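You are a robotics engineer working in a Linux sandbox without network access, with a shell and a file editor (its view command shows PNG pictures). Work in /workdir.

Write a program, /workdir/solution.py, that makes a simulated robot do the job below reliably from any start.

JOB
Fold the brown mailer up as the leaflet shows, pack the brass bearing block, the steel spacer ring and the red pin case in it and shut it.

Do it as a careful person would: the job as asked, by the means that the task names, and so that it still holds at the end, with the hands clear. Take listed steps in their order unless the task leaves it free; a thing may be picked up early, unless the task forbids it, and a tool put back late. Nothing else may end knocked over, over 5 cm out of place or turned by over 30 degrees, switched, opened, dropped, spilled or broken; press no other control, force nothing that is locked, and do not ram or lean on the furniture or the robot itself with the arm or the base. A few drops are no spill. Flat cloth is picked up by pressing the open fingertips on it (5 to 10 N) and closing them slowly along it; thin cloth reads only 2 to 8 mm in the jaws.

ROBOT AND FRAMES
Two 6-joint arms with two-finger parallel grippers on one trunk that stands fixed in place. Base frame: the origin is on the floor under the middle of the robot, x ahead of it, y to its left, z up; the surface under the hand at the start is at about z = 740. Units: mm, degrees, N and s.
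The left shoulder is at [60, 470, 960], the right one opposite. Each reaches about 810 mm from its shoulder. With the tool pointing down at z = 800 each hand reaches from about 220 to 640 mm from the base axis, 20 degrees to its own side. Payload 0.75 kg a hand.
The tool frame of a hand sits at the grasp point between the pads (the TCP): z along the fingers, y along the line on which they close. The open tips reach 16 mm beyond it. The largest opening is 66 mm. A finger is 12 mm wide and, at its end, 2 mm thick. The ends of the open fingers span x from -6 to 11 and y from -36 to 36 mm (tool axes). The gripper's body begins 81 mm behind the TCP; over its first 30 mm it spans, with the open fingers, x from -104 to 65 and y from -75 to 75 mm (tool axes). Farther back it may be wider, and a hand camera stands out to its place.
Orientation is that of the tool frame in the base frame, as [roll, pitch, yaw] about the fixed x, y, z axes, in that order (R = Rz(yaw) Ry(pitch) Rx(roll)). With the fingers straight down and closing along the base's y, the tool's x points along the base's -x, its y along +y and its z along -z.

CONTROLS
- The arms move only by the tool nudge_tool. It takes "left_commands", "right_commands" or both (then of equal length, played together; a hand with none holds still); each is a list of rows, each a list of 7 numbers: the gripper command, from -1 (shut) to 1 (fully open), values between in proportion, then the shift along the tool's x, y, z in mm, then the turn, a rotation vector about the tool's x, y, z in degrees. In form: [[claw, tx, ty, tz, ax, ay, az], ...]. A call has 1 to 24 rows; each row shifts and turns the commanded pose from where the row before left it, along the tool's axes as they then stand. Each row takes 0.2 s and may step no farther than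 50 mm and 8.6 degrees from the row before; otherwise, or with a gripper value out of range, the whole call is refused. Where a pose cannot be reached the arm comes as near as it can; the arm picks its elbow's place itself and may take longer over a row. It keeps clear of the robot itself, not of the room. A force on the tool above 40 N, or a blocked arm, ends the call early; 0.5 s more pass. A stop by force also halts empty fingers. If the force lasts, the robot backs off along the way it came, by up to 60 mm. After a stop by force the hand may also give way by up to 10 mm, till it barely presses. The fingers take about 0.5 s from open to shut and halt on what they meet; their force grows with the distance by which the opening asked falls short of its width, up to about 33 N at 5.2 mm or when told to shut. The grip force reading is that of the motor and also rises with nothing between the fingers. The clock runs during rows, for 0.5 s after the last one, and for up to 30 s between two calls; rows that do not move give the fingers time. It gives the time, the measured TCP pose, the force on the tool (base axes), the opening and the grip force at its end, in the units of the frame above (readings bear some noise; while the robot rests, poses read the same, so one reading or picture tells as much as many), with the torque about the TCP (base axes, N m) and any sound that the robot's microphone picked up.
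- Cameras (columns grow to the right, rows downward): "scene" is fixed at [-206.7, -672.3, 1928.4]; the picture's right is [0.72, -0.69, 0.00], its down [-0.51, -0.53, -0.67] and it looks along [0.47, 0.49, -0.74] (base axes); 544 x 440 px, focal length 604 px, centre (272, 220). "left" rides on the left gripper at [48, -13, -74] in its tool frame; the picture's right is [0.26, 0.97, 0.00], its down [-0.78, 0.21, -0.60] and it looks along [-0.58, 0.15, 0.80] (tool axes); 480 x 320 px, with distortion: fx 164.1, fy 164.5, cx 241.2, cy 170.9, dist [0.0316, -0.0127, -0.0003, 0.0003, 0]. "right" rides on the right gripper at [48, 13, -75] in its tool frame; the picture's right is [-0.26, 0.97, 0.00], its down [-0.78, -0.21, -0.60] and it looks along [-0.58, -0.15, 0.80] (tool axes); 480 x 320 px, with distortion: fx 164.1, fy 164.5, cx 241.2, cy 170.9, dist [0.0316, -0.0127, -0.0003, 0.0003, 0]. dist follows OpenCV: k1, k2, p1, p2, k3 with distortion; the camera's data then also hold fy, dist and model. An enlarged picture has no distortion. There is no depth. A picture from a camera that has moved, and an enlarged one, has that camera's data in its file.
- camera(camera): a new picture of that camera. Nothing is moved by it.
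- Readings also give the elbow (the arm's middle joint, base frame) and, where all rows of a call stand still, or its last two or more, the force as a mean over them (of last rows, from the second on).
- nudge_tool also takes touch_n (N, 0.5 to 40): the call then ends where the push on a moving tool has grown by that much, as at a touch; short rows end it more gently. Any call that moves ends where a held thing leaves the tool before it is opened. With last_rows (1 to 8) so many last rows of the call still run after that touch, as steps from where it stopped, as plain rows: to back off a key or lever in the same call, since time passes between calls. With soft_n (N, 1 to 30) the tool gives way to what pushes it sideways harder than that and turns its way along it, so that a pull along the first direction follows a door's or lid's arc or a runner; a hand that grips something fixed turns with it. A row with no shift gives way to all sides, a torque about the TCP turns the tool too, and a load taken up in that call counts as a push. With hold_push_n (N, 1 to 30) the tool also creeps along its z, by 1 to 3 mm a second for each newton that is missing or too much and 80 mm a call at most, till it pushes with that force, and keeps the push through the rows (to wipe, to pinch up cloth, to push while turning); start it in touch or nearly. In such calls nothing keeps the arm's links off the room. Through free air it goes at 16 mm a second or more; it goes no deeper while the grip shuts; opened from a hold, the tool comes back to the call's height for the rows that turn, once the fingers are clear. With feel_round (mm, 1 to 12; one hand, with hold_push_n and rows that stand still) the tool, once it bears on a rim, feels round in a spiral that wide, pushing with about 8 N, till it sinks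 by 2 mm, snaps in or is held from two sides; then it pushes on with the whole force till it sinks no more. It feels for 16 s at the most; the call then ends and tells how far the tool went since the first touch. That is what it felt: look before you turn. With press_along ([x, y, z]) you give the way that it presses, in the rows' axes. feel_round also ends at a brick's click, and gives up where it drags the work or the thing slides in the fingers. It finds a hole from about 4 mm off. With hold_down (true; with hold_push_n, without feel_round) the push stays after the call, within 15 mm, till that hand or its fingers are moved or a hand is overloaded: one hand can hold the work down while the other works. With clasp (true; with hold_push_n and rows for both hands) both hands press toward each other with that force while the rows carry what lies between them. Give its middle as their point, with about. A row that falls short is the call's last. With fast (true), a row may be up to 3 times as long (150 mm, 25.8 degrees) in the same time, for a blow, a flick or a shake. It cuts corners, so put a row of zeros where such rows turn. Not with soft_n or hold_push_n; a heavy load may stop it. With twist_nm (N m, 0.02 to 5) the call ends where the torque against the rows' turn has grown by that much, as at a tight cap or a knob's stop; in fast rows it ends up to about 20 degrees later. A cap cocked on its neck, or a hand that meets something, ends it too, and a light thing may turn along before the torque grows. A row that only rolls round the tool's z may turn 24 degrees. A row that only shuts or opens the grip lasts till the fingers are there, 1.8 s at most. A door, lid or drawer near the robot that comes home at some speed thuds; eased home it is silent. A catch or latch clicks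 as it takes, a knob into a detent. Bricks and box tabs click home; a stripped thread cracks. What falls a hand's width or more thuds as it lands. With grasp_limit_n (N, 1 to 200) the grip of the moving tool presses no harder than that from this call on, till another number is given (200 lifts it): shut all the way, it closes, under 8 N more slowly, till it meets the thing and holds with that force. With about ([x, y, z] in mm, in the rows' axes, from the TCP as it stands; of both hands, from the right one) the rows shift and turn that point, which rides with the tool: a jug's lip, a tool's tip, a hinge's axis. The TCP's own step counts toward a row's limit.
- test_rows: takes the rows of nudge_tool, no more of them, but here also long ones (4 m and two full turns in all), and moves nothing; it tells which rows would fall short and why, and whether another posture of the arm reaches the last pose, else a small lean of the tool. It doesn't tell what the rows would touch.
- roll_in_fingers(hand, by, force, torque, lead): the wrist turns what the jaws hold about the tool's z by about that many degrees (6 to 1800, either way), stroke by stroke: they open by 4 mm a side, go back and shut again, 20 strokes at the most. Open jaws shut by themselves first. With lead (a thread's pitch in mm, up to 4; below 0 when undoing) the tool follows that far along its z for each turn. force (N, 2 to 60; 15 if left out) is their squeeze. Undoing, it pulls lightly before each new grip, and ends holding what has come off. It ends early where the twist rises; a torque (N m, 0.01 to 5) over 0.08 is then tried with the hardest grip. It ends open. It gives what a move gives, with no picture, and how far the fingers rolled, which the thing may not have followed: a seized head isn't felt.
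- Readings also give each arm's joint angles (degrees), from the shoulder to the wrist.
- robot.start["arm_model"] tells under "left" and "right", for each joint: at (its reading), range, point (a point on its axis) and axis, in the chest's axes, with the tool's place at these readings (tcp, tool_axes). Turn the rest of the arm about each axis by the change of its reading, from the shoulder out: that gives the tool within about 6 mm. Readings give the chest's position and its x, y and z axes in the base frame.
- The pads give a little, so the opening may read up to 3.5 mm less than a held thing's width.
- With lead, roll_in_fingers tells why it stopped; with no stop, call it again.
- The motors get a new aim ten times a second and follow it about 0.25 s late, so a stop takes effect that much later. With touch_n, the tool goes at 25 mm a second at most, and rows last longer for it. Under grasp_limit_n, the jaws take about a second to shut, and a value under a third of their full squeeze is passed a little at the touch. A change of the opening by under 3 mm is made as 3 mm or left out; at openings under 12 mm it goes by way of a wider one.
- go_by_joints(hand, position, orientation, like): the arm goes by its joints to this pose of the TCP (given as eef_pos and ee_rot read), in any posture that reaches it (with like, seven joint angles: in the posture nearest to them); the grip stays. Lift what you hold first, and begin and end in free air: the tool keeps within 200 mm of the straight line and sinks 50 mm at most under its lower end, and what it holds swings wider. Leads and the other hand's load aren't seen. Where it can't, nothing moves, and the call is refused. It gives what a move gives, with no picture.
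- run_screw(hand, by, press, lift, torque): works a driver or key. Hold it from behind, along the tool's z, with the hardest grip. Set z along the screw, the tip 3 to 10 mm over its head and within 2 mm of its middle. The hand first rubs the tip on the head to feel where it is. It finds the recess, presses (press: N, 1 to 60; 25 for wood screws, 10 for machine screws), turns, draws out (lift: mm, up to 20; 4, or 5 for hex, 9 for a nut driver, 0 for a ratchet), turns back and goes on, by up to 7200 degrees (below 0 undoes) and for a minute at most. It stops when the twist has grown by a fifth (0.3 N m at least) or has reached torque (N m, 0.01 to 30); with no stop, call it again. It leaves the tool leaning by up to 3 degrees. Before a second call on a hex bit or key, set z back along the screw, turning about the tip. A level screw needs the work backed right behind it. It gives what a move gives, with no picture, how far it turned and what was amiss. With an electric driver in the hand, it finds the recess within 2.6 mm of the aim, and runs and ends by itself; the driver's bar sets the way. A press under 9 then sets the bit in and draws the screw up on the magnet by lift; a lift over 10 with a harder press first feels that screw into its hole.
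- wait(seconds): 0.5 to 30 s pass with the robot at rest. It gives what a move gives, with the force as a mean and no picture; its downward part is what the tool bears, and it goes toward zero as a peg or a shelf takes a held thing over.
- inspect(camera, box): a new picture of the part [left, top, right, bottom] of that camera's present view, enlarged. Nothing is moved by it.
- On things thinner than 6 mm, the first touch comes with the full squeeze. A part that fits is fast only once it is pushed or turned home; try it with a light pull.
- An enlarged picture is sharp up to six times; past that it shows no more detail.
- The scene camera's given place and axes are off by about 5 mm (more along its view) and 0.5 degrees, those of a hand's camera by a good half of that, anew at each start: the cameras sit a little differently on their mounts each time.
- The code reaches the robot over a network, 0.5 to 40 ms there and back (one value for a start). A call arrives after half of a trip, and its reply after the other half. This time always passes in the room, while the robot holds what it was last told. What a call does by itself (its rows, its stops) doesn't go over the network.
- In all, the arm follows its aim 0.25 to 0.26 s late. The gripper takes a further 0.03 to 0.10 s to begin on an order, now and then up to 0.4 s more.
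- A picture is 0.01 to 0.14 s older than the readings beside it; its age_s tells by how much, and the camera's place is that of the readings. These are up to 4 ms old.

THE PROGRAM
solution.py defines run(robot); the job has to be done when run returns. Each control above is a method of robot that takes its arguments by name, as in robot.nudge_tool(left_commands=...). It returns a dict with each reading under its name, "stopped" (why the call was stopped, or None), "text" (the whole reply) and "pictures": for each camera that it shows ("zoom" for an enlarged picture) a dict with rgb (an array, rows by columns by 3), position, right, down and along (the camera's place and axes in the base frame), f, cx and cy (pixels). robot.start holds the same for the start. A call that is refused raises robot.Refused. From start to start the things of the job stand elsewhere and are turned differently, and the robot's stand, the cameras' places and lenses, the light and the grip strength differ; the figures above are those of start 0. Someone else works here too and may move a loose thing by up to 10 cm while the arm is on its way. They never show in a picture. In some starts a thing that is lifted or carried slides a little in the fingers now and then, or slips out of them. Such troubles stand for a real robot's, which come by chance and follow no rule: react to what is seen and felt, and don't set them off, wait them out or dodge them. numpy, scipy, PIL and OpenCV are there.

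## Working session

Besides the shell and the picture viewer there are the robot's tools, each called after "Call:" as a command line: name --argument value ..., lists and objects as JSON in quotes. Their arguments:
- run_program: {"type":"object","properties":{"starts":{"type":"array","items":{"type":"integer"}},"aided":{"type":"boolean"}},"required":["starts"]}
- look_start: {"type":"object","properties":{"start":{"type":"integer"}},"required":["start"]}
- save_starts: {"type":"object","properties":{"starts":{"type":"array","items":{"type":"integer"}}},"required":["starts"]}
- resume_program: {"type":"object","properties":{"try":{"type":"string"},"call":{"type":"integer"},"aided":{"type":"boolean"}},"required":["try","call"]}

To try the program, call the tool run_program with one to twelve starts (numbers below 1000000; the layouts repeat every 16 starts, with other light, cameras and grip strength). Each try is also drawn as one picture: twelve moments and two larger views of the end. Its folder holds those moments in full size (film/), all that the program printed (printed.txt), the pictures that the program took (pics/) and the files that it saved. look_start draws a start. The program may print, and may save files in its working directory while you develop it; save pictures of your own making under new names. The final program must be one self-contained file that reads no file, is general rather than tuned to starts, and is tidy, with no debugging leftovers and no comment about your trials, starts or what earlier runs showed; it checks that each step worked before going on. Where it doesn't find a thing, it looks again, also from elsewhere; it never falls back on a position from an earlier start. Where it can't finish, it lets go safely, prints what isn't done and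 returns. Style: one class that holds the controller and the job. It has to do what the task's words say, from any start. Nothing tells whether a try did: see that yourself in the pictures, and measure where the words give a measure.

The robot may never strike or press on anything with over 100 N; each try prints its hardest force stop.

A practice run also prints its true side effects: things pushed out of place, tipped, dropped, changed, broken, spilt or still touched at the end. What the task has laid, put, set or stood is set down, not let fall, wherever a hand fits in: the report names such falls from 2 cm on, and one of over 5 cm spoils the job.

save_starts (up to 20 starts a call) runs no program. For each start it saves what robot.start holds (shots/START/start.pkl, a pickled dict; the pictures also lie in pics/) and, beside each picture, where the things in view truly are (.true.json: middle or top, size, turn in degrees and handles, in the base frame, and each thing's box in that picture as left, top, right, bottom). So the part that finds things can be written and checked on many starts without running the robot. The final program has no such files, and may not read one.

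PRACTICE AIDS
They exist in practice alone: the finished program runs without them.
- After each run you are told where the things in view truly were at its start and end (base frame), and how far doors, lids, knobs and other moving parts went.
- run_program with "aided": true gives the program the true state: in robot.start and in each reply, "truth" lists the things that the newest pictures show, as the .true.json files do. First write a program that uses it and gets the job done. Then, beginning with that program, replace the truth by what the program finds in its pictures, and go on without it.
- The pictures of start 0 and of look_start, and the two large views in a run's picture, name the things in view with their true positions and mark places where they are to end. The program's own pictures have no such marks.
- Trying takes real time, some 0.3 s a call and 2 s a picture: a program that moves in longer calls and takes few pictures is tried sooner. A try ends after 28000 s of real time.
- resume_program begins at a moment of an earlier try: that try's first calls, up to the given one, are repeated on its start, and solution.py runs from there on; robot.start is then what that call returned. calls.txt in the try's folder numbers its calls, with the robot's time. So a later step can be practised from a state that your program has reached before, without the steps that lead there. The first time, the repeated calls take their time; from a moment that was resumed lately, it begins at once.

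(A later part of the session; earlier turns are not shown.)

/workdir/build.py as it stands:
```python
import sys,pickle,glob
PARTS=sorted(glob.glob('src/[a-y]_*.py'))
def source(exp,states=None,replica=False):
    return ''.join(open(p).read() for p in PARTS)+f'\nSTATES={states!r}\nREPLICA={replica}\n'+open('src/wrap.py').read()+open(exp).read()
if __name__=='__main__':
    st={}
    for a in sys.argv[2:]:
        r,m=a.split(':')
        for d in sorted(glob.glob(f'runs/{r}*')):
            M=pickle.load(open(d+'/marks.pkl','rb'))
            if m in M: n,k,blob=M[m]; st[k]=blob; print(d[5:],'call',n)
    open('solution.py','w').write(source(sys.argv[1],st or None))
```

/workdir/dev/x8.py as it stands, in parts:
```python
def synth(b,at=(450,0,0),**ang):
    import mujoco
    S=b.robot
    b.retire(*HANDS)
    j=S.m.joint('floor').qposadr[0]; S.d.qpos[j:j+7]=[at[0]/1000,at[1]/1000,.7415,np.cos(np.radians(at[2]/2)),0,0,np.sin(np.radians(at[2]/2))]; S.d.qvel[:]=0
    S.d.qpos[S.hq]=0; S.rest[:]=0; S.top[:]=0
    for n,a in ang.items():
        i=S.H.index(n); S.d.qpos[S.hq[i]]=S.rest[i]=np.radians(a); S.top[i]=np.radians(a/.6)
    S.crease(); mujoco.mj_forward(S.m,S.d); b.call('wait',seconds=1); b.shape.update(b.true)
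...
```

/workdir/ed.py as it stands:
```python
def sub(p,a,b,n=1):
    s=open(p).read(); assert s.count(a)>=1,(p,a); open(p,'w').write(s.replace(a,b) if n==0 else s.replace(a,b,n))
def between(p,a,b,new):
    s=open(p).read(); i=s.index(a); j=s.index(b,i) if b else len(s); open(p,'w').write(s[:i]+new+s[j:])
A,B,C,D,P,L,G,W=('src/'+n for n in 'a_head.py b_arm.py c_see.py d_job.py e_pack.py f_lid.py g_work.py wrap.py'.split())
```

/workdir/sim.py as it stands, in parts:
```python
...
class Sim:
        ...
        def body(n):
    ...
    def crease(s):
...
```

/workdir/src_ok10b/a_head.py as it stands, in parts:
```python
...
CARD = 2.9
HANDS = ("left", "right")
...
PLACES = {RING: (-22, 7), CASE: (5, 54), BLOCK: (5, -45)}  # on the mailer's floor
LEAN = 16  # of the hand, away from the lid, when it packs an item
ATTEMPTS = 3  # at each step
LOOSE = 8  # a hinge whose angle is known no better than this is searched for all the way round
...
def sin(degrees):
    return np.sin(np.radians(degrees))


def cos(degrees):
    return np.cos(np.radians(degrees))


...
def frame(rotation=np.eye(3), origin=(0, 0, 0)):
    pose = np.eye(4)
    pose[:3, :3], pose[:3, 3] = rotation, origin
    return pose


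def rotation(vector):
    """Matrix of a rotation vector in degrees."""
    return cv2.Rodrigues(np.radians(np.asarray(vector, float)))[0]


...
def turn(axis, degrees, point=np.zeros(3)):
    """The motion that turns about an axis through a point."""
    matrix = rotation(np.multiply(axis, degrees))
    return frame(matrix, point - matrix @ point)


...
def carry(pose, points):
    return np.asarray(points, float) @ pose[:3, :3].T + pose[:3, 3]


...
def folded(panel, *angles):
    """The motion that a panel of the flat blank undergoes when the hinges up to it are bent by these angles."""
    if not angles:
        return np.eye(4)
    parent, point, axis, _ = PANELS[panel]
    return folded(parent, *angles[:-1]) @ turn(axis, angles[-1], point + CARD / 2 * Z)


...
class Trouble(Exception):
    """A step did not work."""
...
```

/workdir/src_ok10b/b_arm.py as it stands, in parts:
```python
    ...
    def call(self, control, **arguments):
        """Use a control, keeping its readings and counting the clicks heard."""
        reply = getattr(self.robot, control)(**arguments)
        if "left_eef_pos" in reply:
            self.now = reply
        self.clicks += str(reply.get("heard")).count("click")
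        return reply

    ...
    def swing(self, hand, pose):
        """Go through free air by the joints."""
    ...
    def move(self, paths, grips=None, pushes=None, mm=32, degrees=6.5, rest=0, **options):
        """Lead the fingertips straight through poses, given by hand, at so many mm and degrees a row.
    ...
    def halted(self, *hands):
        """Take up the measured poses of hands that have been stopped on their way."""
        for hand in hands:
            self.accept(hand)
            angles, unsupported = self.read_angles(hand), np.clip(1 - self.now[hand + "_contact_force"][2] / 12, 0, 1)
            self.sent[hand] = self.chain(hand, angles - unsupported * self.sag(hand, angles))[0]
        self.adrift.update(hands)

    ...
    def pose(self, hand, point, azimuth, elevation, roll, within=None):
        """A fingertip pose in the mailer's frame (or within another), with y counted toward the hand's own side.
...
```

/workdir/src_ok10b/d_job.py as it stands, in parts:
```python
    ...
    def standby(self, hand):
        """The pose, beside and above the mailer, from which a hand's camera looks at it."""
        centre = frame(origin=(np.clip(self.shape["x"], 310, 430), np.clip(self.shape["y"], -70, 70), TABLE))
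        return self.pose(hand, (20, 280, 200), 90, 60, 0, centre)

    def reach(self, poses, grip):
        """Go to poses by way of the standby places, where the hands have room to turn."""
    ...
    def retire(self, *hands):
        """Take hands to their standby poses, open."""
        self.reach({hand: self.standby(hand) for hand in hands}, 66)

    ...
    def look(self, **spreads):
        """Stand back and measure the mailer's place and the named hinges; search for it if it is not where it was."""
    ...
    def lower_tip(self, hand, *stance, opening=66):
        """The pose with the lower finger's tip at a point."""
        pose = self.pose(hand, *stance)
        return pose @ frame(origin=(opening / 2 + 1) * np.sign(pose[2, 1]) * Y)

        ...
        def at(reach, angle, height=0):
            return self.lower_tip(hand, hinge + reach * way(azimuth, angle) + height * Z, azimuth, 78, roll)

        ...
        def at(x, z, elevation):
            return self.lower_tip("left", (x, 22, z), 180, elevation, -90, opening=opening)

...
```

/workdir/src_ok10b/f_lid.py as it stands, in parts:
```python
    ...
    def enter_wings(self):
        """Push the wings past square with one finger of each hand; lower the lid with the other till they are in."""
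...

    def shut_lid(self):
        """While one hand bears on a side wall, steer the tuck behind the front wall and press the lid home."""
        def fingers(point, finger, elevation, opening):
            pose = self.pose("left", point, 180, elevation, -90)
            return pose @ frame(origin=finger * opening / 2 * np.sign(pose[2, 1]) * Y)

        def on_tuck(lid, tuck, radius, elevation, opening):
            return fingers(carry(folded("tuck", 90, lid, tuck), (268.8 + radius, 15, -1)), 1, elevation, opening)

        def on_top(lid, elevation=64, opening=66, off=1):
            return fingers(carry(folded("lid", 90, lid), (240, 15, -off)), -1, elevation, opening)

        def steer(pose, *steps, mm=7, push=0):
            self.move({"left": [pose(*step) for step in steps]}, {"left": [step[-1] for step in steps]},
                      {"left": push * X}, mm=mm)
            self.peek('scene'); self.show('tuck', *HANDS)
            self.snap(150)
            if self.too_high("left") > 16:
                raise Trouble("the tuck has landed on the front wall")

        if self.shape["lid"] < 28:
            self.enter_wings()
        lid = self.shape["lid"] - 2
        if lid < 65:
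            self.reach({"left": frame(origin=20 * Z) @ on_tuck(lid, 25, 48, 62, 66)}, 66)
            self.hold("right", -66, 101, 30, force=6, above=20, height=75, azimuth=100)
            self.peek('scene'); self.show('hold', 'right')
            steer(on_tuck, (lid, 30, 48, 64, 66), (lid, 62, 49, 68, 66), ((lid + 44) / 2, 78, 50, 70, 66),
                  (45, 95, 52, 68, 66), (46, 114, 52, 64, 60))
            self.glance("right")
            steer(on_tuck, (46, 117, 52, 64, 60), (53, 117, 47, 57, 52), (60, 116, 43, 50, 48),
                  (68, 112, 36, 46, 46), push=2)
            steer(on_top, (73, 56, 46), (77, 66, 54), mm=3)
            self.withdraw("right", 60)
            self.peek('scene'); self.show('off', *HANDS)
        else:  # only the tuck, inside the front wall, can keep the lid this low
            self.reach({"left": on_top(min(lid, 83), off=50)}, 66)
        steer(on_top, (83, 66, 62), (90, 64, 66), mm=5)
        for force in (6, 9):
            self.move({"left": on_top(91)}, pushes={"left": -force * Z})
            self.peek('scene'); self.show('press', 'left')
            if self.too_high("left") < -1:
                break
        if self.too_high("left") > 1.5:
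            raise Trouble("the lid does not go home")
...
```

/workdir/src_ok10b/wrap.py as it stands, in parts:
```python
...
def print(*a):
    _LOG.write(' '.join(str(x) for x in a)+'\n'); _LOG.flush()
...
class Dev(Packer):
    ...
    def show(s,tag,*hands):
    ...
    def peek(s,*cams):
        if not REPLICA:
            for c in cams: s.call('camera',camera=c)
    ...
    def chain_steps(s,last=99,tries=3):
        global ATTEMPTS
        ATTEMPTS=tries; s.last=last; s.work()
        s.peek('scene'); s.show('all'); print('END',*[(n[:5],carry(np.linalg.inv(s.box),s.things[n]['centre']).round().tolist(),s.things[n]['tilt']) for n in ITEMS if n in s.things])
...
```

```bash
cd /workdir
cat > /tmp/e1.py <<'E'
from ed import *
sub(L,'''    def shut_lid(self):
        """While one hand bears on a side wall, steer the tuck behind the front wall and press the lid home."""
''','''    def lift_lid(self):
        """Raise the lid by a finger under the tuck, till the tuck has room to swing in over the front wall."""
        def under(lid, shift):
            edge = carry(folded("tuck", 90, lid, self.shape["tuck"]), (336, 0, CARD))
            return self.lower_tip("left", edge + shift, 180, 42, -90)

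        lid = self.shape["lid"]
        self.reach({"left": under(lid, (-45, 0, 25))}, 66)
        self.move({"left": [under(lid, (-14, 0, -14)), under(lid, (14, 0, -14))]}, mm=12)
        self.peek('scene'); self.show('under', 'left')
        self.move({"left": [under(angle, (14, 0, -12)) for angle in np.linspace(lid, 33, 5)]}, mm=10)
        self.peek('scene'); self.show('lifted', 'left')
        self.call("wait", seconds=4)
        self.move({"left": [under(42, (5, 0, -18)), under(42, (-45, 0, -5))]}, mm=16)
        self.shape["lid"] = 46
        self.look(lid=10, tuck=8)
        if self.shape["lid"] > 56:
            raise Trouble("the lid does not stay up")

    def shut_lid(self):
        """While one hand bears on a side wall, steer the tuck behind the front wall and press the lid home.

        The steering hand works close to the other one, or the mailer would swivel about that.
        """
''')
sub(L,"(268.8 + radius, 15, -1)","(268.8 + radius, STEER, -1)")
sub(L,"(240, 15, -off)","(240, STEER, -off)")
sub(L,'''        if self.shape["lid"] < 28:
            self.enter_wings()
        lid = self.shape["lid"] - 2
        if lid < 65:
''','''        outside = self.shape["tuck"] < 75
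        if self.shape["lid"] < 28:
            self.enter_wings()
        elif outside and self.shape["lid"] > 52:
            self.lift_lid()
        lid = self.shape["lid"] - 2
        if outside:
''')
sub(L,'''        else:  # only the tuck, inside the front wall, can keep the lid this low
''','''        else:
''')
sub(A,'''ATTEMPTS = 3''','''STEER = -30  # where, across the lid, a hand steers the tuck
ATTEMPTS = 3''')
E
PYTHONPATH=. python3 /tmp/e1.py
cat > dev/l3.py <<'E'
import os
def synth(b,at=(450,0,0),rest={},**ang):
    import mujoco
    S=b.robot
    b.retire(*HANDS)
    j=S.m.joint('floor').qposadr[0]; S.d.qpos[j:j+7]=[at[0]/1000,at[1]/1000,.7415,np.cos(np.radians(at[2]/2)),0,0,np.sin(np.radians(at[2]/2))]; S.d.qvel[:]=0
    S.d.qpos[S.hq]=0; S.rest[:]=0; S.top[:]=0
    for n,a in ang.items():
        i=S.H.index(n); S.d.qpos[S.hq[i]]=np.radians(a); S.rest[i]=np.radians(rest.get(n,a)); S.top[i]=S.rest[i]/.5
    M=frame(rotation(at[2]*Z),(at[0],at[1],740))
    for n,p in PLACES.items():
        j=S.m.body(n).jntadr[0]; j=S.m.jnt_qposadr[j]; S.d.qpos[j:j+7]=[*(carry(M,(*p,12.5))/1000),1,0,0,0]
    S.latched={'l':True,'r':True}
    S.crease(); mujoco.mj_forward(S.m,S.d); b.call('wait',seconds=1); b.shape.update(b.true)
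def experiment(b):
    global STEER
    STEER=float(os.environ.get('ST',STEER)); lid=float(os.environ.get('LID',42))
    synth(b,eval(os.environ.get('AT','(450,0,0)')),dict(lw=55,rw=55,lid=min(lid,float(os.environ.get('REST',42)))),F=90,B=90,lfe=90,lbe=90,rfe=90,rbe=90,lO=90,rO=90,lT=90,rT=90,lI=90,rI=90,lid=lid,tuck=48,lw=89,rw=89)
    b.show('all'); b.VERB=int(os.environ.get('V',1))
    try: b.shut_lid()
    except Trouble as e: print(e)
    b.show('all'); print(b.__dict__.get('near'))
E
for st in 15 -30; do echo ST $st; ST=$st python3 rs2.py dev/l3.py "" "keep=False,mu_t=.35" | cut -c1-200; done
```

```text
ST 15
   MOVED 6 brass [600.0, -480.0, 747.9996004334931] [454.99994864670794, -45.0001411281886, 750.787561989829] -1.0136275016930369e-09 0.0007871371676412899
   MOVED 6 steel [619.9999420782575, 480.0001729692496, 747.9996920164776] [427.99991453950923, 6.999670227079296, 750.7902044825674] -4.255588682003944e-06 0.0021330529461413674
   MOVED 6 red p [520.0000000000877, 520.0000000000068, 748.9996004334931] [454.99998572448874, 53.99986078317279, 751.7922967398263] 3.031592368872448e-10 0.000787119572468928
  6 all       box(0,0,0) F90 B90 lid42 tk48 lfe90 lbe90 lw88 lO90 lT90 lI90 rfe90 rbe90 rw88 rO90 rT90 rI90
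 15 hold      r[-67 -100  76] e[-0.6 0.5 -0.2] f[1 0 11] g-2 box(0,0,0) 
 16 tuck      l[-23 15 127] e[-3.3 -0. -2.8] f[3 -4 6] g60 r[-67 -100  76] e[-0.6 0.5 -0.2] f[1 0 11] g-2 box(0,-0,-0) B85 lid58 tk101
 17 tuck      l[-36 16 105] e[3.1 0.6 1.6] f[1 -5 6] g46 r[-67 -100  76] e[-0.6 0.5 -0.2] f[1 0 11] g-2 box(0,0,-0) lid69 tk105
 18 tuck      l[-54 15 89] e[1.7 0.3 0.6] f[-10 18  2] g54 r[-67 -100  76] e[-0.7 0.6 -0.3] f[1 0 11] g-2 box(0,-0,-0) F85 B88 lid78 tk95
 19 off       l[-54 15 89] e[1.6 0.3 0.3] f[-10 17  2] g54 r[-75 -152 116] e[0.4 0.3 0.7] f[9 6 -7] g-2 box(0,-0,-0) 
 20 tuck      l[-61 16 63] e[2.2 0.6 0.1] f[4 -5 6] g66 r[-75 -152 116] e[0.3 0.1 0.9] f[9 6 -7] g-2 box(0,-0,-0) B91 lid88 tk90
 21 press     l[-63 17 58] e[0.5 1.5 -3. ] f[3 -5 10] g66 box(0,-0,-0) F88 lid91 tk88
 23 up        l[-63 14 134] e[0.4 -0.5 2.6] f[-2 5 -6] g66 r[-75 -152 116] e[0.3 0.1 0.9] f[9 6 -7] g-2 box(0,-0,-0) 
 26 all       box(0,0,0) F89 B91 lid91 tk88 lfe89 lbe89 lw88 lO90 lT90 lI90 rfe89 rbe89 rw88 rO90 rT90 rI90
None
sim 51 real 6.5
ST -30
   MOVED 6 brass [600.0, -480.0, 747.9996004334931] [454.99994864670794, -45.0001411281886, 750.787561989829] -1.0136275016930369e-09 0.0007871371676412899
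   MOVED 6 steel [619.9999420782575, 480.0001729692496, 747.9996920164776] [427.99991453950923, 6.999670227079296, 750.7902044825674] -4.255588682003944e-06 0.0021330529461413674
   MOVED 6 red p [520.0000000000877, 520.0000000000068, 748.9996004334931] [454.99998572448874, 53.99986078317279, 751.7922967398263] 3.031592368872448e-10 0.000787119572468928
  6 all       box(0,0,0) F90 B90 lid42 tk48 lfe90 lbe90 lw88 lO90 lT90 lI90 rfe90 rbe90 rw88 rO90 rT90 rI90
 15 hold      r[-67 -100  76] e[-0.6 0.5 -0.2] f[1 0 11] g-2 box(0,0,0) 
STOPPED force 53 in row 1
a move was stopped: force 53 in row 1
 16 all       box(0,0,0) F90 B90 lid42 tk48 lfe90 lbe90 lw88 lO90 lT90 lI90 rfe90 rbe90 rw89 rO90 rT91 rI90
None
sim 24 real 2.1
```

```bash
cd /workdir; for st in 15 -10 -30; do echo ST $st; V=2 ST=$st python3 rs2.py dev/l3.py "" "keep=False,mu_t=.35" | grep -v MOVED | cut -c1-260; done
```

```text
ST 15
  6 all       box(0,0,0) F90 B90 lid42 tk48 lfe90 lbe90 lw88 lO90 lT90 lI90 rfe90 rbe90 rw88 rO90 rT90 rI90
 15 hold      r[-67 -100  76] e[-0.6 0.5 -0.2] f[1 0 11] g-2 q[32 31 121 113 44 -60] box(0,0,0) 
        r_fing1>rT:7.1
 16 tuck      l[-23 15 127] e[-3.3 -0. -2.8] f[3 -4 6] g60 q[59 42 63 -25 63 -22] r[-67 -100  76] e[-0.6 0.5 -0.2] f[1 0 11] g-2 q[32 31 121 113 44 -60] box(0,-0,-0) B85 lid58 tk101
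        r_fing1>rT:7.7 l_fing-1>tuck:1.4
 17 tuck      l[-36 16 105] e[3.1 0.6 1.6] f[1 -5 6] g46 q[66 41 79 -53 53 7] r[-67 -100  76] e[-0.6 0.5 -0.2] f[1 0 11] g-2 q[32 31 121 113 44 -60] box(0,0,-0) lid69 tk105
        l_fing-1>tuck:1.6 r_fing1>rT:8.2 l_fing1>lid:1.5
 18 tuck      l[-54 15 89] e[1.7 0.3 0.6] f[-10 18  2] g54 q[62 42 71 -25 58 -16] r[-67 -100  76] e[-0.7 0.6 -0.3] f[1 0 11] g-2 q[32 31 121 113 44 -60] box(0,-0,-0) F85 B88 lid78 tk95
        l_fing1>lid:2.4 l_fing-1>tuck:1.0 r_fing1>rT:8.1
 19 off       l[-54 15 89] e[1.6 0.3 0.3] f[-10 17  2] g54 q[62 42 71 -25 58 -16] r[-75 -152 116] e[0.4 0.3 0.7] f[9 6 -7] g-2 q[25 20 129 103 47 -55] box(0,-0,-0) 
        l_fing1>lid:1.2 r_fing1>rT:7.8
 20 tuck      l[-61 16 63] e[2.2 0.6 0.1] f[4 -5 6] g66 q[63 43 75 -29 53 -11] r[-75 -152 116] e[0.3 0.1 0.9] f[9 6 -7] g-2 q[25 20 129 103 47 -55] box(0,-0,-0) B91 lid88 tk90
        l_fing1>lid:1.5
 21 press     l[-63 17 58] e[0.5 1.5 -3. ] f[3 -5 10] g66 q[63 44 75 -29 53 -11] box(0,-0,-0) F88 lid91 tk88
        l_fing1>lid:6.1
 23 up        l[-63 14 134] e[0.4 -0.5 2.6] f[-2 5 -6] g66 q[63 37 72 -26 61 -16] r[-75 -152 116] e[0.3 0.1 0.9] f[9 6 -7] g-2 q[25 20 129 103 47 -55] box(0,-0,-0) 
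        l_fing1>lid:6.8
 26 all       box(0,0,0) F89 B91 lid91 tk88 lfe89 lbe89 lw88 lO90 lT90 lI90 rfe89 rbe89 rw88 rO90 rT90 rI90
None
sim 51 real 6.5
ST -10
  6 all       box(0,0,0) F90 B90 lid42 tk48 lfe90 lbe90 lw88 lO90 lT90 lI90 rfe90 rbe90 rw88 rO90 rT90 rI90
 15 hold      r[-67 -100  76] e[-0.6 0.5 -0.2] f[1 0 11] g-2 q[32 31 121 113 44 -60] box(0,0,0) 
        r_fing1>rT:7.1
 16 tuck      l[-23 -10 126] e[-3.6 -0.1 -3.1] f[3 -6 6] g60 q[60 48 53 -24 68 -23] r[-67 -100  76] e[-0.6 0.5 -0.2] f[1 0 11] g-2 q[32 31 121 113 44 -60] box(0,-0,-0) B85 lid58 tk101
        r_fing1>rT:7.8 l_fing-1>tuck:1.4
 17 tuck      l[-35 -9 110] e[4.3 0.6 7. ] f[2 -6 6] g46 q[67 44 71 -51 56 4] r[-67 -100  76] e[-0.6 0.5 -0.2] f[1 0 11] g-2 q[32 31 121 113 44 -60] box(0,0,-0) lid67 tk106
        l_fing-1>tuck:1.6 r_fing1>rT:8.2
 18 tuck      l[-54 -10 89] e[1.7 0.3 0.5] f[-11 21  2] g54 q[63 47 62 -25 62 -17] r[-67 -100  76] e[-0.7 0.6 -0.3] f[1 0 11] g-2 q[32 31 121 113 44 -60] box(0,-0,-0) F85 B87 lid79 tk94
        l_fing-1>tuck:1.0 r_fing1>rT:8.0 l_fing1>lid:2.0
 19 off       l[-54 -10 89] e[1.5 0.3 0.2] f[-11 20  2] g54 q[63 47 62 -25 62 -17] r[-75 -152 116] e[0.4 0.3 0.7] f[9 6 -7] g-2 q[25 20 129 103 47 -55] box(0,-0,-0) 
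        l_fing1>lid:1.2 r_fing1>rT:7.7
 20 tuck      l[-62 -9 62] e[1.7 0.6 -0.3] f[4 -6 6] g66 q[64 48 66 -28 57 -12] r[-75 -152 116] e[0.3 0.1 0.9] f[9 6 -7] g-2 q[25 20 129 103 47 -55] box(0,-0,-0) B91 lid89 tk90
        l_fing1>lid:1.3
 21 press     l[-63 -9 58] e[0.5 1.4 -3. ] f[3 -6 10] g66 q[64 48 67 -28 57 -12] box(0,-0,-0) F87 lid91 tk88
        l_fing1>lid:5.8
 23 up        l[-63 -11 135] e[0.4 -0.6 3. ] f[-2 6 -6] g66 q[64 42 63 -26 66 -17] r[-75 -152 116] e[0.3 0.1 0.9] f[9 6 -7] g-2 q[25 20 129 103 47 -55] box(0,-0,-0) 
        l_fing1>lid:7.0
 26 all       box(-0,0,0) F89 B91 lid91 tk88 lfe89 lbe89 lw88 lO90 lT90 lI90 rfe89 rbe89 rw88 rO90 rT90 rI90
None
sim 51 real 6.3
ST -30
  6 all       box(0,0,0) F90 B90 lid42 tk48 lfe90 lbe90 lw88 lO90 lT90 lI90 rfe90 rbe90 rw88 rO90 rT90 rI90
 15 hold      r[-67 -100  76] e[-0.6 0.5 -0.2] f[1 0 11] g-2 q[32 31 121 113 44 -60] box(0,0,0) 
        r_fing1>rT:7.1
STOPPED force 53 in row 1
a move was stopped: force 53 in row 1
 16 all       box(0,0,0) F90 B90 lid42 tk48 lfe90 lbe90 lw88 lO90 lT90 lI90 rfe90 rbe90 rw89 rO90 rT91 rI90
        r_fing1>rT:7.2
None
sim 24 real 2.0
```

```bash
cd /workdir; cat > /tmp/e1.py <<'E'
from ed import *
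sub(L,'''            pose = self.pose("left", point, 180, elevation, -90)
''','''            pose = self.pose("left", point, 180, elevation, -90) @ turn(Y, -20)
''')
sub(A,"STEER = -30","STEER = -38")
E
PYTHONPATH=. python3 /tmp/e1.py;  for at in "(450,0,0)" "(478,-38,-10)" "(478,-38,10)" "(430,38,-12)"; do echo AT $at; V=2 AT=$at python3 rs2.py dev/l3.py "" "keep=False,mu_t=.35" | grep -v MOVED | cut -c1-260; done
```

```text
AT (450,0,0)
  6 all       box(0,0,0) F90 B90 lid42 tk48 lfe90 lbe90 lw88 lO90 lT90 lI90 rfe90 rbe90 rw88 rO90 rT90 rI90
 15 hold      r[-67 -100  76] e[-0.6 0.5 -0.2] f[1 0 11] g-2 q[32 31 121 113 44 -60] box(0,0,0) 
        r_fing1>rT:7.1
 16 tuck      l[-23 -38 126] e[-3.5 -0.2 -3.3] f[3 -3 6] g60 q[57 40 70 -14 40 -29] r[-67 -100  76] e[-0.6 0.5 -0.2] f[1 0 11] g-2 q[32 31 121 113 44 -60] box(0,-0,0) B85 lid59 tk103
        r_fing1>rT:7.7 l_fing-1>tuck:1.5
 17 tuck      l[-37 -37 104] e[2.2 0.6 0.5] f[2 -5 6] g46 q[64 39 85 -62 30 15] r[-67 -100  76] e[-0.6 0.5 -0.2] f[1 0 11] g-2 q[32 31 121 113 44 -60] box(0,0,-0) lid70 tk106
        l_fing-1>tuck:1.6 r_fing1>rT:8.1 l_fing1>lid:0.9
 18 tuck      l[-53 -38 89] e[2.1 0.3 0.7] f[-10 16  3] g54 q[60 40 77 -17 34 -23] r[-67 -100  76] e[-0.7 0.6 -0.3] f[1 0 11] g-2 q[32 31 121 113 44 -60] box(0,-0,-0) F85 B88 lid78 tk95
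        l_fing1>lid:2.6 l_fing-1>tuck:1.7 r_fing1>rT:8.0
 19 off       l[-53 -38 89] e[2. 0.2 0.4] f[-10 16  3] g54 q[60 40 77 -17 34 -23] r[-75 -152 116] e[0.4 0.3 0.7] f[9 6 -7] g-2 q[25 20 129 103 47 -55] box(0,-0,-0) 
        l_fing1>lid:1.2 r_fing1>rT:7.6
 20 tuck      l[-60 -37 63] e[3. 0.7 0.5] f[4 -5 6] g66 q[61 41 81 -24 29 -16] r[-75 -152 116] e[0.3 0.1 0.9] f[9 6 -7] g-2 q[25 20 129 103 47 -55] box(0,-0,-0) B91 lid89 tk90
        l_fing1>lid:1.5
 21 press     l[-62 -37 59] e[1.4 1.5 -1.6] f[3 -3 11] g66 q[61 42 81 -24 29 -15] box(0,-0,-0) F88 lid91 tk88
        l_fing1>lid:6.6
 23 up        l[-63 -39 135] e[0.5 -0.6 3. ] f[-2 4 -6] g66 q[61 35 78 -19 38 -21] r[-75 -152 116] e[0.3 0.1 0.9] f[9 6 -7] g-2 q[25 20 129 103 47 -55] box(0,-0,-0) 
        l_fing1>lid:7.1
 26 all       box(-0,0,0) F89 B91 lid91 tk88 lfe89 lbe89 lw88 lO90 lT90 lI90 rfe89 rbe89 rw88 rO90 rT90 rI90
None
sim 51 real 6.5
AT (478,-38,-10)
  6 all       box(-0,0,0) F90 B90 lid42 tk48 lfe90 lbe90 lw88 lO90 lT90 lI90 rfe90 rbe90 rw88 rO90 rT90 rI90
 15 hold      r[-67 -101  76] e[-0.6 0.4 -0.2] f[1 0 12] g-2 q[31 28 127 127 43 -67] box(0,0,0) 
        r_fing1>rT:7.1
 16 tuck      l[-22 -39 126] e[-2.8 -0.5 -3.6] f[5 -4 6] g60 q[55 48 55 -4 46 -47] r[-67 -101  76] e[-0.6 0.4 -0.2] f[1 0 12] g-2 q[31 28 127 127 43 -67] box(0,-0,0) B85 lid59 tk104
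        r_fing1>rT:7.8 l_fing-1>tuck:1.5
 17 tuck      l[-37 -38 109] e[2.4 0.2 5.9] f[12 -15 -1] g46 q[61 42 77 -50 22 -7] r[-67 -101  76] e[-0.6 0.4 -0.3] f[1 0 12] g-2 q[31 28 127 127 43 -67] box(0,0,-0) lid68 tk105
        l_fing-1>tuck:1.6 r_fing1>rT:8.2
 18 tuck      l[-53 -38 90] e[1.9 -0.  1. ] f[-16 16  3] g54 q[57 46 66 -5 37 -44] r[-67 -101  76] e[-0.7 0.4 -0.3] f[1 0 11] g-2 q[31 28 127 127 43 -67] box(0,-0,-0) F85 B87 lid80 tk93
        l_fing-1>tuck:1.4 r_fing1>rT:8.0 l_fing1>lid:2.1
 19 off       l[-54 -38 89] e[1.7 -0.1 0.7] f[-15 16  2] g54 q[57 46 66 -5 37 -44] r[-75 -152 116] e[0.4 0.4 0.5] f[7 8 -8] g-2 q[25 17 136 117 44 -62] box(0,-0,-0) 
        l_fing1>lid:1.2 r_fing1>rT:7.7
 20 tuck      l[-62 -37 63] e[1.8 0.5 0.1] f[5 -4 6] g66 q[58 47 71 -9 31 -40] r[-75 -152 116] e[0.3 0.2 0.7] f[8 8 -8] g-2 q[25 17 136 117 44 -62] box(0,-0,-0) B91 lid89 tk89
        l_fing1>lid:1.5
 21 press     l[-63 -37 59] e[0.6 1.1 -1.6] f[4 -3 11] g66 q[59 47 71 -9 31 -40] box(0,-0,-0) F88 lid91 tk88
        l_fing1>lid:6.7
 23 up        l[-63 -39 135] e[0.7 -0.5 3.6] f[-4 4 -5] g66 q[59 40 68 -8 40 -42] r[-75 -152 116] e[0.3 0.1 0.8] f[7 8 -8] g-2 q[25 17 136 117 44 -62] box(0,-0,-0) 
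        l_fing1>lid:7.4
 26 all       box(0,0,0) F89 B91 lid91 tk88 lfe89 lbe89 lw88 lO90 lT90 lI90 rfe89 rbe89 rw88 rO90 rT90 rI90
None
sim 51 real 6.6
AT (478,-38,10)
  6 all       box(0,-0,0) F90 B90 lid42 tk48 lfe90 lbe90 lw88 lO90 lT90 lI90 rfe90 rbe90 rw88 rO90 rT90 rI90
 15 hold      r[-67 -100  76] e[-0.6 0.9 -0.2] f[-1 -1 12] g-2 q[20 36 109 87 55 -48] box(0,0,0) 
        r_fing1>rT:6.8
STOPPED force 136 in row 1
a move was stopped: force 136 in row 1
 16 all       box(0,0,0) F90 B90 lid42 tk48 lfe90 lbe90 lw88 lO90 lT90 lI90 rfe90 rbe90 rw89 rO90 rT91 rI90
        r_fing1>rT:6.9
None
sim 24 real 2.0
AT (430,38,-12)
  6 all       box(-0,-0,0) F90 B90 lid42 tk48 lfe90 lbe90 lw88 lO90 lT90 lI90 rfe90 rbe90 rw88 rO90 rT90 rI90
 15 hold      r[-66 -101  76] e[-0.4 0.4 -0.2] f[2 2 11] g-2 q[49 29 125 151 36 -76] box(0,0,-0) 
        r_fing1>rT:6.9
 16 tuck      l[-22 -38 127] e[-2.5 -0.1 -2.5] f[3 -1 7] g60 q[54 29 89 -3 30 -50] r[-67 -101  76] e[-0.5 0.4 -0.2] f[2 2 11] g-2 q[49 29 125 151 36 -76] box(0,-0,-0) B85 lid59 tk104
        r_fing1>rT:7.0 l_fing-1>tuck:1.5
 17 tuck      l[-38 -38 104] e[1.5 0.3 1.1] f[3 -4 8] g46 q[61 28 105 -85 16 29] r[-67 -101  76] e[-0.5 0.4 -0.2] f[2 2 11] g-2 q[49 29 125 151 36 -76] box(0,0,-0) lid70
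        l_fing-1>tuck:1.6 r_fing1>rT:4.6 l_fing1>lid:0.9
 18 tuck      l[-53 -38 90] e[2.1 0.4 1. ] f[-12 10  4] g54 q[57 30 96 -4 23 -46] r[-67 -101  76] e[-0.6 0.4 -0.2] f[2 2 11] g-2 q[49 29 125 151 36 -76] box(0,-0,-0) F85 B88 lid79 tk94
        l_fing1>lid:2.4 l_fing-1>tuck:1.5 r_fing1>rT:4.4
 19 off       l[-53 -38 89] e[2. 0.3 0.8] f[-12 10  3] g54 q[57 30 96 -4 23 -46] r[-75 -152 116] e[0.3 0.4 0.5] f[4 10 -7] g-2 q[45 17 136 145 36 -73] box(0,-0,-0) 
        l_fing1>lid:1.2 r_fing1>rT:4.2
 20 tuck      l[-61 -37 64] e[2.6 0.7 1. ] f[5 -2 7] g66 q[58 32 100 -12 16 -38] r[-75 -152 116] e[0.2 0.1 0.8] f[4 10 -7] g-2 q[45 17 136 145 36 -72] box(0,-0,-0) B91 lid89 tk90
        l_fing1>lid:1.4
 21 press     l[-63 -37 59] e[0.4 1.4 -1.6] f[4 -1 11] g66 q[58 32 100 -13 16 -38] box(0,-0,-0) F88 lid91 tk88
        l_fing1>lid:6.2
 23 up        l[-63 -38 134] e[0.5 -0.4 1.9] f[-2 3 -6] g66 q[58 24 97 -8 27 -42] r[-75 -152 116] e[0.2 0.1 0.8] f[4 10 -7] g-2 q[45 17 136 145 36 -72] box(0,-0,-0) 
        l_fing1>lid:7.0
 26 all       box(-0,-0,0) F89 B91 lid91 tk88 lfe89 lbe89 lw88 lO90 lT90 lI90 rfe89 rbe89 rw88 rO90 rT90 rI90
None
sim 51 real 7.1
```

```bash
cd /workdir; cat > /tmp/e1.py <<'E'
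from ed import *
sub(L,'''            pose = self.pose("left", point, 180, elevation, -90) @ turn(Y, -20)
            return pose @ frame(origin=finger * opening / 2 * np.sign(pose[2, 1]) * Y)
''','''            pose = self.pose("left", point, 180, elevation, -90)
            lean = np.clip((20 - carry(pose, -216 * Z)[1]) / 3.7, 0, 35)  # keeps the wrist within the arm's reach
            return pose @ turn(Y, -lean) @ frame(origin=finger * opening / 2 * np.sign(pose[2, 1]) * Y)
''')
E
PYTHONPATH=. python3 /tmp/e1.py;  for at in "(450,0,0)" "(478,-38,-10)" "(478,-38,10)" "(430,38,-12)" "(425,-38,10)" "(478,38,10)"; do echo AT $at; (V=2 AT=$at python3 rs2.py dev/l3.py "" "keep=False,mu_t=.35" | grep -E 'HIT|STOP|MISS|tuck  |all|press' | tail -n +2| sed -E 's/ r\[.*box/ box/' | cut -c1-130) ; done; echo LIFT; LID=64 REST=62 V=2 python3 rs2.py dev/l3.py "" "keep=False,mu_t=.35" | grep -v MOVED | cut -c1-200 | head -14
```

```text
AT (450,0,0)
 16 tuck      l[-23 -38 126] e[-3.6 -0.2 -3.4] f[3 -4 6] g60 q[59 42 65 -17 47 -27] box(0,-0,0) B85 lid59 tk102
 17 tuck      l[-37 -38 104] e[2.4 0.5 0.7] f[2 -5 6] g46 q[65 41 81 -57 36 10] box(0,0,-0) lid70 tk105
 18 tuck      l[-53 -38 89] e[2. 0.2 0.6] f[-10 17  3] g54 q[61 42 73 -19 41 -21] box(0,-0,-0) F85 B88 lid78 tk95
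 20 tuck      l[-61 -37 63] e[2.9 0.7 0.2] f[4 -5 6] g66 q[62 43 76 -25 36 -14] box(0,-0,-0) B91 lid89 tk90
 21 press     l[-62 -36 59] e[1.3 1.6 -1.9] f[3 -4 11] g66 q[62 44 76 -25 36 -14] box(0,-0,-0) F87 lid91 tk88
 26 all       box(-0,0,0) F89 B91 lid91 tk88 lfe89 lbe89 lw88 lO90 lT90 lI90 rfe89 rbe89 rw88 rO90 rT90 rI90
AT (478,-38,-10)
 16 tuck      l[-22 -38 126] e[-2.7 -0.2 -3.7] f[5 -4 6] g60 q[56 49 54 -5 47 -47] box(0,-0,0) B85 lid59 tk104
 17 tuck      l[-36 -38 109] e[2.6 0.5 5.6] f[11 -15  0] g46 q[62 44 74 -49 28 -8] box(0,0,-0) lid68
 18 tuck      l[-53 -38 90] e[1.8 -0.1 1. ] f[-16 16  3] g54 q[57 46 66 -5 37 -44] box(0,-0,-0) F85 B87 lid80 tk93
 20 tuck      l[-62 -38 63] e[1.6 0.5 -0.1] f[5 -4 6] g66 q[59 47 70 -10 31 -39] box(0,-0,-0) B91 lid89 tk89
 21 press     l[-63 -37 59] e[0.5 1. -1.6] f[4 -3 11] g66 q[59 47 71 -10 31 -39] box(0,-0,-0) F88 lid91 tk88
 26 all       box(0,0,0) F89 B91 lid91 tk88 lfe89 lbe89 lw88 lO90 lT90 lI90 rfe89 rbe89 rw88 rO90 rT90 rI90
AT (478,-38,10)
 16 tuck      l[-24 -39 126] e[-4.2 -0.6 -3.5] f[3 -5 6] g60 q[56 47 61 -12 33 -24] box(0,-0,0) B85 lid60 tk103
 17 tuck      l[-36 -37 103] e[3.1 1.2 -0.5] f[2 -7 6] g46 q[62 46 75 -69 23 25] box(0,0,-0) lid71 tk108
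 18 tuck      l[-54 -39 90] e[1.5 -0.7 0.9] f[-9 21 3] g54 q[59 48 66 -17 29 -16] box(0,-0,-0) F85 B90 lid77 tk96
 20 tuck      l[-60 -37 63] e[3.6 0.7 0.1] f[4 -7 6] g66 q[60 49 69 -25 24 -9] box(0,-0,-0) lid90 tk89
 21 press     l[-61 -37 60] e[2.5 1.2 -0.8] f[3 -4 11] g66 q[60 50 69 -25 24 -8] box(0,-0,-0) F88 lid91
 22 press     l[-61 -37 60] e[2.4 1.2 -0.9] f[3 -4 14] g66 q[60 50 69 -25 24 -8] box(0,-0,-0) 
 27 all       box(0,-0,0) F89 B91 lid91 tk88 lfe89 lbe89 lw88 lO90 lT90 lI90 rfe89 rbe89 rw88 rO90 rT90 rI90
AT (430,38,-12)
 16 tuck      l[-22 -38 127] e[-2.7 -0.1 -2.6] f[3 -3 6] g60 q[61 38 72 -23 56 -30] box(0,-0,0) B85 lid58 tk102
   HIT 17 shut_lid:1536>steer:1516>perform:317 ('left_bracket', 'right_rail') 14.0
 17 tuck      l[-24 -37 126] e[15.2 1.1 22.8] f[8 -8 13] g46 q[66 34 89 -58 42 11] box(0,-0,0) tk116
the tuck has landed on the front wall
 17 all       box(0,-0,0) F90 B85 lid58 tk116 lfe90 lbe90 lw88 lO90 lT90 lI90 rfe90 rbe90 rw89 rO90 rT91 rI89
AT (425,-38,10)
 16 tuck      l[-24 -38 126] e[-4.3 -0.4 -3.1] f[2 -4 6] g60 q[61 41 72 -20 30 -13] box(0,-0,0) B85 lid60 tk102
 17 tuck      l[-35 -37 103] e[3.9 1.3 -0.4] f[1 -6 6] g46 q[67 42 82 -78 26 37] box(0,0,-0) lid71 tk109
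 18 tuck      l[-54 -39 89] e[1.3 -0.6 0.7] f[-6 19 3] g54 q[64 43 75 -26 27 -4] box(0,-0,-0) F85 B90 lid77 tk97
 20 tuck      l[-59 -37 63] e[4. 0.7 0.2] f[3 -6 6] g66 q[65 45 78 -36 23 7] box(0,-0,-0) lid90 tk89
 21 press     l[-61 -37 60] e[2.8 1.3 -0.8] f[3 -4 12] g66 q[65 45 78 -36 23 7] box(0,-0,-0) F88 lid91
 22 press     l[-61 -37 60] e[2.7 1.3 -0.9] f[2 -3 14] g66 q[65 45 78 -36 23 7] box(0,-0,-0) 
 27 all       box(-0,0,0) F89 B91 lid91 tk88 lfe89 lbe89 lw88 lO90 lT90 lI90 rfe89 rbe89 rw88 rO90 rT90 rI90
AT (478,38,10)
 16 tuck      l[-24 -38 126] e[-4.4 -0.3 -3.3] f[2 -5 6] g60 q[56 44 60 -22 56 -18] box(0,-0,0) B85 lid59 tk101
 17 tuck      l[-35 -37 107] e[3.9 0.6 4.2] f[1 -6 6] g46 q[62 42 77 -56 43 13] box(0,0,-0) lid68 tk107
 18 tuck      l[-53 -38 89] e[2. 0.3 0.4] f[-9 21 2] g54 q[59 45 66 -23 52 -12] box(0,-0,-0) F85 B88 lid78 tk95
 20 tuck      l[-60 -37 63] e[3.2 0.7 0. ] f[4 -6 6] g66 q[60 46 69 -28 47 -7] box(0,-0,-0) B91 lid89 tk90
 21 press     l[-62 -36 59] e[1.7 1.7 -2.3] f[3 -5 11] g66 q[60 47 70 -28 47 -7] box(0,-0,-0) F87 lid91 tk88
 26 all       box(-0,-0,0) F89 B91 lid91 tk88 lfe89 lbe89 lw88 lO90 lT90 lI90 rfe89 rbe89 rw88 rO90 rT90 rI90
LIFT
  6 all       box(0,0,0) F90 B90 lid64 tk48 lfe90 lbe90 lw88 lO90 lT90 lI90 rfe90 rbe90 rw88 rO90 rT90 rI90
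 10 under     l[-75  0 114] e[-0.1 0.3 -2.2] f[-6 16 3] g66 q[72 40 80 -57 58 13] box(-0,-0,0) 
 11 lifted    l[-34 -1 208] e[-0.6 -0.6 2.4] f[-3 5 -6] g66 q[68 35 70 -50 63 -3] box(0,-0,0) B85 lid42 tk39
        l_fing-1>tuck:0.4
 25 hold      r[-67 -101  76] e[-0.6 0.4 -0.2] f[1 0 12] g-2 q[32 31 121 113 44 -60] box(0,0,-0) tk48
        l_fing-1>tuck:0.2 r_fing1>rT:7.2
 26 tuck      l[-23 -38 126] e[-3.7 -0.4 -3.7] f[3 -4 6] g60 q[59 42 65 -17 47 -26] r[-67 -101  76] e[-0.6 0.4 -0.3] f[1 0 12] g-2 q[32 31 121 113 44 -60] box(0,-0,0) lid54 tk104
        r_fing1>rT:7.7 l_fing-1>tuck:1.2 l_fing1>lid:1.3
 27 tuck      l[-34 -36 104] e[4.7 2. 0.5] f[2 -6 6] g46 q[65 41 81 -58 36 10] r[-67 -100  76] e[-0.7 0.5 -0.3] f[1 0 12] g-2 q[32 31 121 113 44 -60] box(0,0,-0) lid69 tk110
        l_fing-1>tuck:1.5 r_fing1>rT:8.0 l_fing1>lid:2.1
 28 tuck      l[-52 -37 89] e[3.1 1.1 -0.1] f[-10 17  2] g54 q[61 42 73 -19 41 -21] r[-67 -100  76] e[-0.7 0.5 -0.3] f[1 0 12] g-2 q[32 31 121 113 44 -60] box(0,0,-0) F85 B89 lid78 tk95
        l_fing1>lid:2.3 l_fing-1>tuck:1.9 r_fing1>rT:8.0
 29 off       l[-52 -37 88] e[2.9 1.1 -0.3] f[-10 17  2] g54 q[61 42 73 -19 41 -21] r[-75 -152 116] e[0.4 0.3 0.7] f[9 6 -7] g-2 q[25 20 129 103 47 -55] box(0,0,-0) 
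        l_fing1>lid:0.9 r_fing1>rT:7.5
```

```bash
cd /workdir; cat > /tmp/e1.py <<'E'
from ed import *
sub(L,"/ 3.7, 0, 35)","/ 3.7, LMIN, 35)")
sub(L,"height=75, azimuth=100)","height=75, azimuth=AZ)")
sub('dev/l3.py',"    b.show('all'); b.VERB","""    import mujoco
    global LMIN,AZ
    LMIN=float(os.environ.get('LMIN',10)); AZ=float(os.environ.get('AZ',100))
    S=b.robot; run0=S.run; gl=[i for i,n in enumerate(S.gname) if n.startswith('left_')]; gr=[i for i,n in enumerate(S.gname) if n.startswith('right_')]; gap=[(99,)]
    def run1(*a,**k):
        run0(*a,**k); gap[0]=min(gap[0],min((round(1000*mujoco.mj_geomDistance(S.m,S.d,i,j,.1,None) or 99),S.gname[i],S.gname[j],b.n) for i in gl for j in gr))
    S.run=run1
    b.show('all'); b.VERB""")
sub('dev/l3.py',"print(b.__dict__.get('near'))","print('GAP',gap[0],b.__dict__.get('near'))")
E
PYTHONPATH=. python3 /tmp/e1.py; nproc; for c in "15 0 100" "-38 10 100" "-38 12 85" "-30 12 85" "-30 10 100" "-38 12 75"; do set -- $c; for at in "(450,0,0)" "(430,38,-12)"; do (echo "$c $at" $(ST=$1 LMIN=$2 AZ=$3 AT=$at python3 rs2.py dev/l3.py "" "keep=False,mu_t=.35" | grep -E 'GAP|HIT|STOP|MISS|rror')) & done; wait; done
```

```text
2
15 0 100 (450,0,0) GAP (37, 'left_bracket', 'right_rail', 18) None
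15 0 100 (430,38,-12) GAP (33, 'left_bracket', 'right_rail', 18) None
-38 10 100 (450,0,0) GAP (24, 'left_bracket', 'right_rail', 18) None
-38 10 100 (430,38,-12) GAP (10, 'left_bracket', 'right_rail', 18) None
-38 12 85 (450,0,0) GAP (33, 'left_bracket', 'right_rail', 18) None
-38 12 85 (430,38,-12) GAP (24, 'left_bracket', 'right_rail', 18) None
-30 12 85 (450,0,0) GAP (34, 'left_bracket', 'right_rail', 18) None
-30 12 85 (430,38,-12) GAP (31, 'left_bracket', 'right_rail', 18) None
-30 10 100 (450,0,0) GAP (26, 'left_bracket', 'right_rail', 18) None
-30 10 100 (430,38,-12) GAP (17, 'left_bracket', 'right_rail', 18) None
-38 12 75 (450,0,0) GAP (37, 'left_bracket', 'right_rail', 18) None
-38 12 75 (430,38,-12) GAP (28, 'left_bracket', 'right_rail', 18) None
```

```bash
cd /workdir; cat > /tmp/e1.py <<'E'
from ed import *
sub(L,"/ 3.7, LMIN, 35)","/ 3.7, 12, 35)")
sub(L,"height=75, azimuth=AZ)","height=75, azimuth=85)")
sub(L,"frame(origin=finger * opening / 2 * np.sign(pose[2, 1]) * Y)","frame(origin=(-5, finger * opening / 2 * np.sign(pose[2, 1]), 0))")
sub(A,"STEER = -38","STEER = -30")
E
PYTHONPATH=. python3 /tmp/e1.py; python3 rs2.py dev/l3.py "" "keep=False,mu_t=.35" | grep -v MOVED | cut -c1-150
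cat > dev/l1.py <<'E'
def experiment(b):
    b.halted(*HANDS)
    for h in HANDS: b.swing(h, b.standby(h))
    b.look(lid=16, tuck=8)
    b.peek('scene'); b.show('all')
    # provoke: steer the tuck too little the first time
    global folded
    f0=folded; st={'bad':True}
    def f1(panel,*a):
        if st['bad'] and panel=='tuck' and len(a)==3 and a[0]==90 and a[2]>90: a=(a[0],a[1],90+(a[2]-90)*.1)
        return f0(panel,*a)
    folded=f1
    d0=Dev.debug
    def d1(s,k): st['bad']=False; d0(s,k)
    Dev.debug=d1
    b.chain_steps(tries=3)
E
python3 build.py dev/l1.py 072_start216:18
```

```text
  6 all       box(0,0,0) F90 B90 lid42 tk48 lfe90 lbe90 lw88 lO90 lT90 lI90 rfe90 rbe90 rw88 rO90 rT90 rI90
 15 hold      r[-67 -100  76] e[-0.7 0.7 -0.2] f[-1 -1 12] g-2 box(0,-0,0) 
 16 tuck      l[-24 -35 127] e[-3.6 -0.2 -3.4] f[3 -4 6] g60 r[-67 -100  76] e[-0.8 0.8 -0.3] f[-1 -1 12] g-2 box(0,-0,0) B85 lid58 tk101
 17 tuck      l[-37 -34 105] e[2.9 0.7 1.4] f[2 -5 7] g46 r[-67 -100  76] e[-0.9 0.8 -0.3] f[-1 -1 12] g-2 box(0,-0,-0) lid70 tk105
 18 tuck      l[-54 -35 90] e[2. 0.3 0.6] f[-10 18  2] g54 r[-67 -100  76] e[-1.  0.9 -0.3] f[-1 -1 12] g-2 box(0,-0,0) F85 B88 lid78 tk94
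 19 off       l[-54 -35 90] e[1.9 0.2 0.3] f[-10 17  2] g54 r[-61 -152 116] e[0.4 0.3 0.9] f[10 5 -6] g-2 box(0,-0,0) 
 20 tuck      l[-61 -34 64] e[2.6 0.7 0.1] f[4 -5 6] g66 r[-61 -152 116] e[0.3 0.1 1.2] f[11 5 -6] g-2 box(0,-0,0) B91 lid88 tk90
 21 press     l[-63 -33 59] e[0.8 1.9 -3.1] f[3 -4 10] g66 box(0,-0,0) F87 lid91 tk88
 23 up        l[-63 -35 136] e[0.4 -0.6 3.1] f[-2 5 -6] g66 r[-61 -152 116] e[0.3 0.1 1.2] f[10 5 -6] g-2 box(0,-0,0) 
 26 all       box(0,0,0) F88 B91 lid91 tk88 lfe89 lbe89 lw88 lO90 lT90 lI90 rfe89 rbe89 rw88 rO90 rT90 rI90
GAP (30, 'left_bracket', 'right_rail', 18) None
sim 50 real 6.8
072_start216 call 648
```

Call:
resume_program --try "071_start216" --call 572 --aided true

```text
start 216: the program ran to its end; ended at 1072 s after 164 calls; force stops 0; side effects: none; picture: runs/075_start216/film.png
truly, at the start (base frame, mm): brown mailer middle [288.0, 120.0, 741.0], turned -124.0 degrees; brass bearing block middle [440.0, -244.0, 748.0], turned -80.0 degrees; brown mailer inside top [292.0, 117.0, 743.0], turned -124.0 degrees; steel spacer ring middle [519.0, 308.0, 748.0], turned -100.0 degrees; red pin case middle [529.0, 464.0, 749.0], turned -14.0 degrees; brown mailer right back ear middle [296.0, -49.0, 741.0], turned to 0.0 degrees (shut 90.0, open 0.0); brown mailer back wall middle [374.0, 62.0, 741.0], turned to -0.0 degrees (shut 90.0, open 0.0); brown mailer right lid wing middle [388.0, -99.0, 741.0], turned to 0.0 degrees (shut 90.0, open 0.0); brown mailer lid middle [457.0, 5.0, 741.0], turned to -0.0 degrees (shut 90.0, open 0.0); brown mailer right outer wall middle [207.0, 0.0, 741.0], turned to -0.0 degrees (shut 90.0, open 0.0); brown mailer right wall top middle [184.0, -33.0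, 741.0], turned to 0.0 degrees (shut 90.0, open 0.0); brown mailer right inner wall middle [162.0, -66.0, 741.0], turned to 0.0 degrees (shut 90.0, open 0.0); brown mailer tuck flap middle [538.0, -50.0, 741.0], turned to -0.0 degrees (shut 90.0, open 0.0); brown mailer left back ear middle [448.0, 174.0, 741.0], turned to 0.0 degrees (shut 90.0, open 0.0); brown mailer left wall top middle [392.0, 272.0, 741.0], turned to 0.0 degrees (shut 90.0, open 0.0); brown mailer left inner wall middle [414.0, 305.0, 741.0], turned to 0.0 degrees (shut 90.0, open 0.0)
truly, at the end (base frame, mm): brown mailer left wall top middle [475.0, 99.0, 815.0], turned to 85.5 degrees (shut 90.0, open 0.0); brown mailer right wall top middle [461.0, -111.0, 815.0], turned to 86.6 degrees (shut 90.0, open 0.0); brown mailer right outer wall middle [461.0, -114.0, 778.0], turned to 89.6 degrees (shut 90.0, open 0.0); brown mailer left outer wall middle [475.0, 102.0, 778.0], turned to 89.6 degrees (shut 90.0, open 0.0); brown mailer left lid wing middle [475.0, 91.0, 785.0], turned to 89.2 degrees (shut 90.0, open 0.0); brown mailer right lid wing middle [462.0, -103.0, 785.0], turned to 89.2 degrees (shut 90.0, open 0.0); brown mailer left inner wall middle [475.0, 95.0, 779.0], turned to 94.0 degrees (shut 90.0, open 0.0); brown mailer right inner wall middle [461.0, -107.0, 779.0], turned to 92.9 degrees (shut 90.0, open 0.0); brown mailer lid middle [468.0, -6.0, 812.0], turned to 91.0 degrees (shut 90.0, open 0.0); brown mailer front wall middle [401.0, -1.0, 778.0], turned to 89.3 degrees (shut 90.0, open 0.0); brown mailer tuck flap middle [404.0, -2.0, 777.0], turned to 88.7 degrees (shut 90.0, open 0.0); brown mailer back wall middle [534.0, -10.0, 778.0], turned to 91.0 degrees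 (shut 90.0, open 0.0); leaflet middle [747.0, 67.0, 873.0], turned -92.0 degrees
truly, parts that move: brown mailer right back ear turns from 90 (shut) to 0 (open) degrees: 0 at the start, 0 to 89.6 on the way, 89.6 at the end; brown mailer back wall turns from 90 (shut) to 0 (open) degrees: -0 at the start, -0 to 91.1 on the way, 91 at the end; brown mailer right lid wing turns from 90 (shut) to 0 (open) degrees: 0 at the start, 0 to 89.2 on the way, 89.2 at the end; brown mailer lid turns from 90 (shut) to 0 (open) degrees: -0 at the start, -0 to 91 on the way, 91 at the end; brown mailer right outer wall turns from 90 (shut) to 0 (open) degrees: -0 at the start, -0 to 89.7 on the way, 89.6 at the end; brown mailer right wall top turns from 90 (shut) to 0 (open) degrees: 0 at the start, 0 to 86.6 on the way, 86.6 at the end; brown mailer right inner wall turns from 90 (shut) to 0 (open) degrees: 0 at the start, 0 to 94.2 on the way, 92.9 at the end; brown mailer tuck flap turns from 90 (shut) to 0 (open) degrees: -0 at the start, -0 to 100.8 on the way, 88.7 at the end
```

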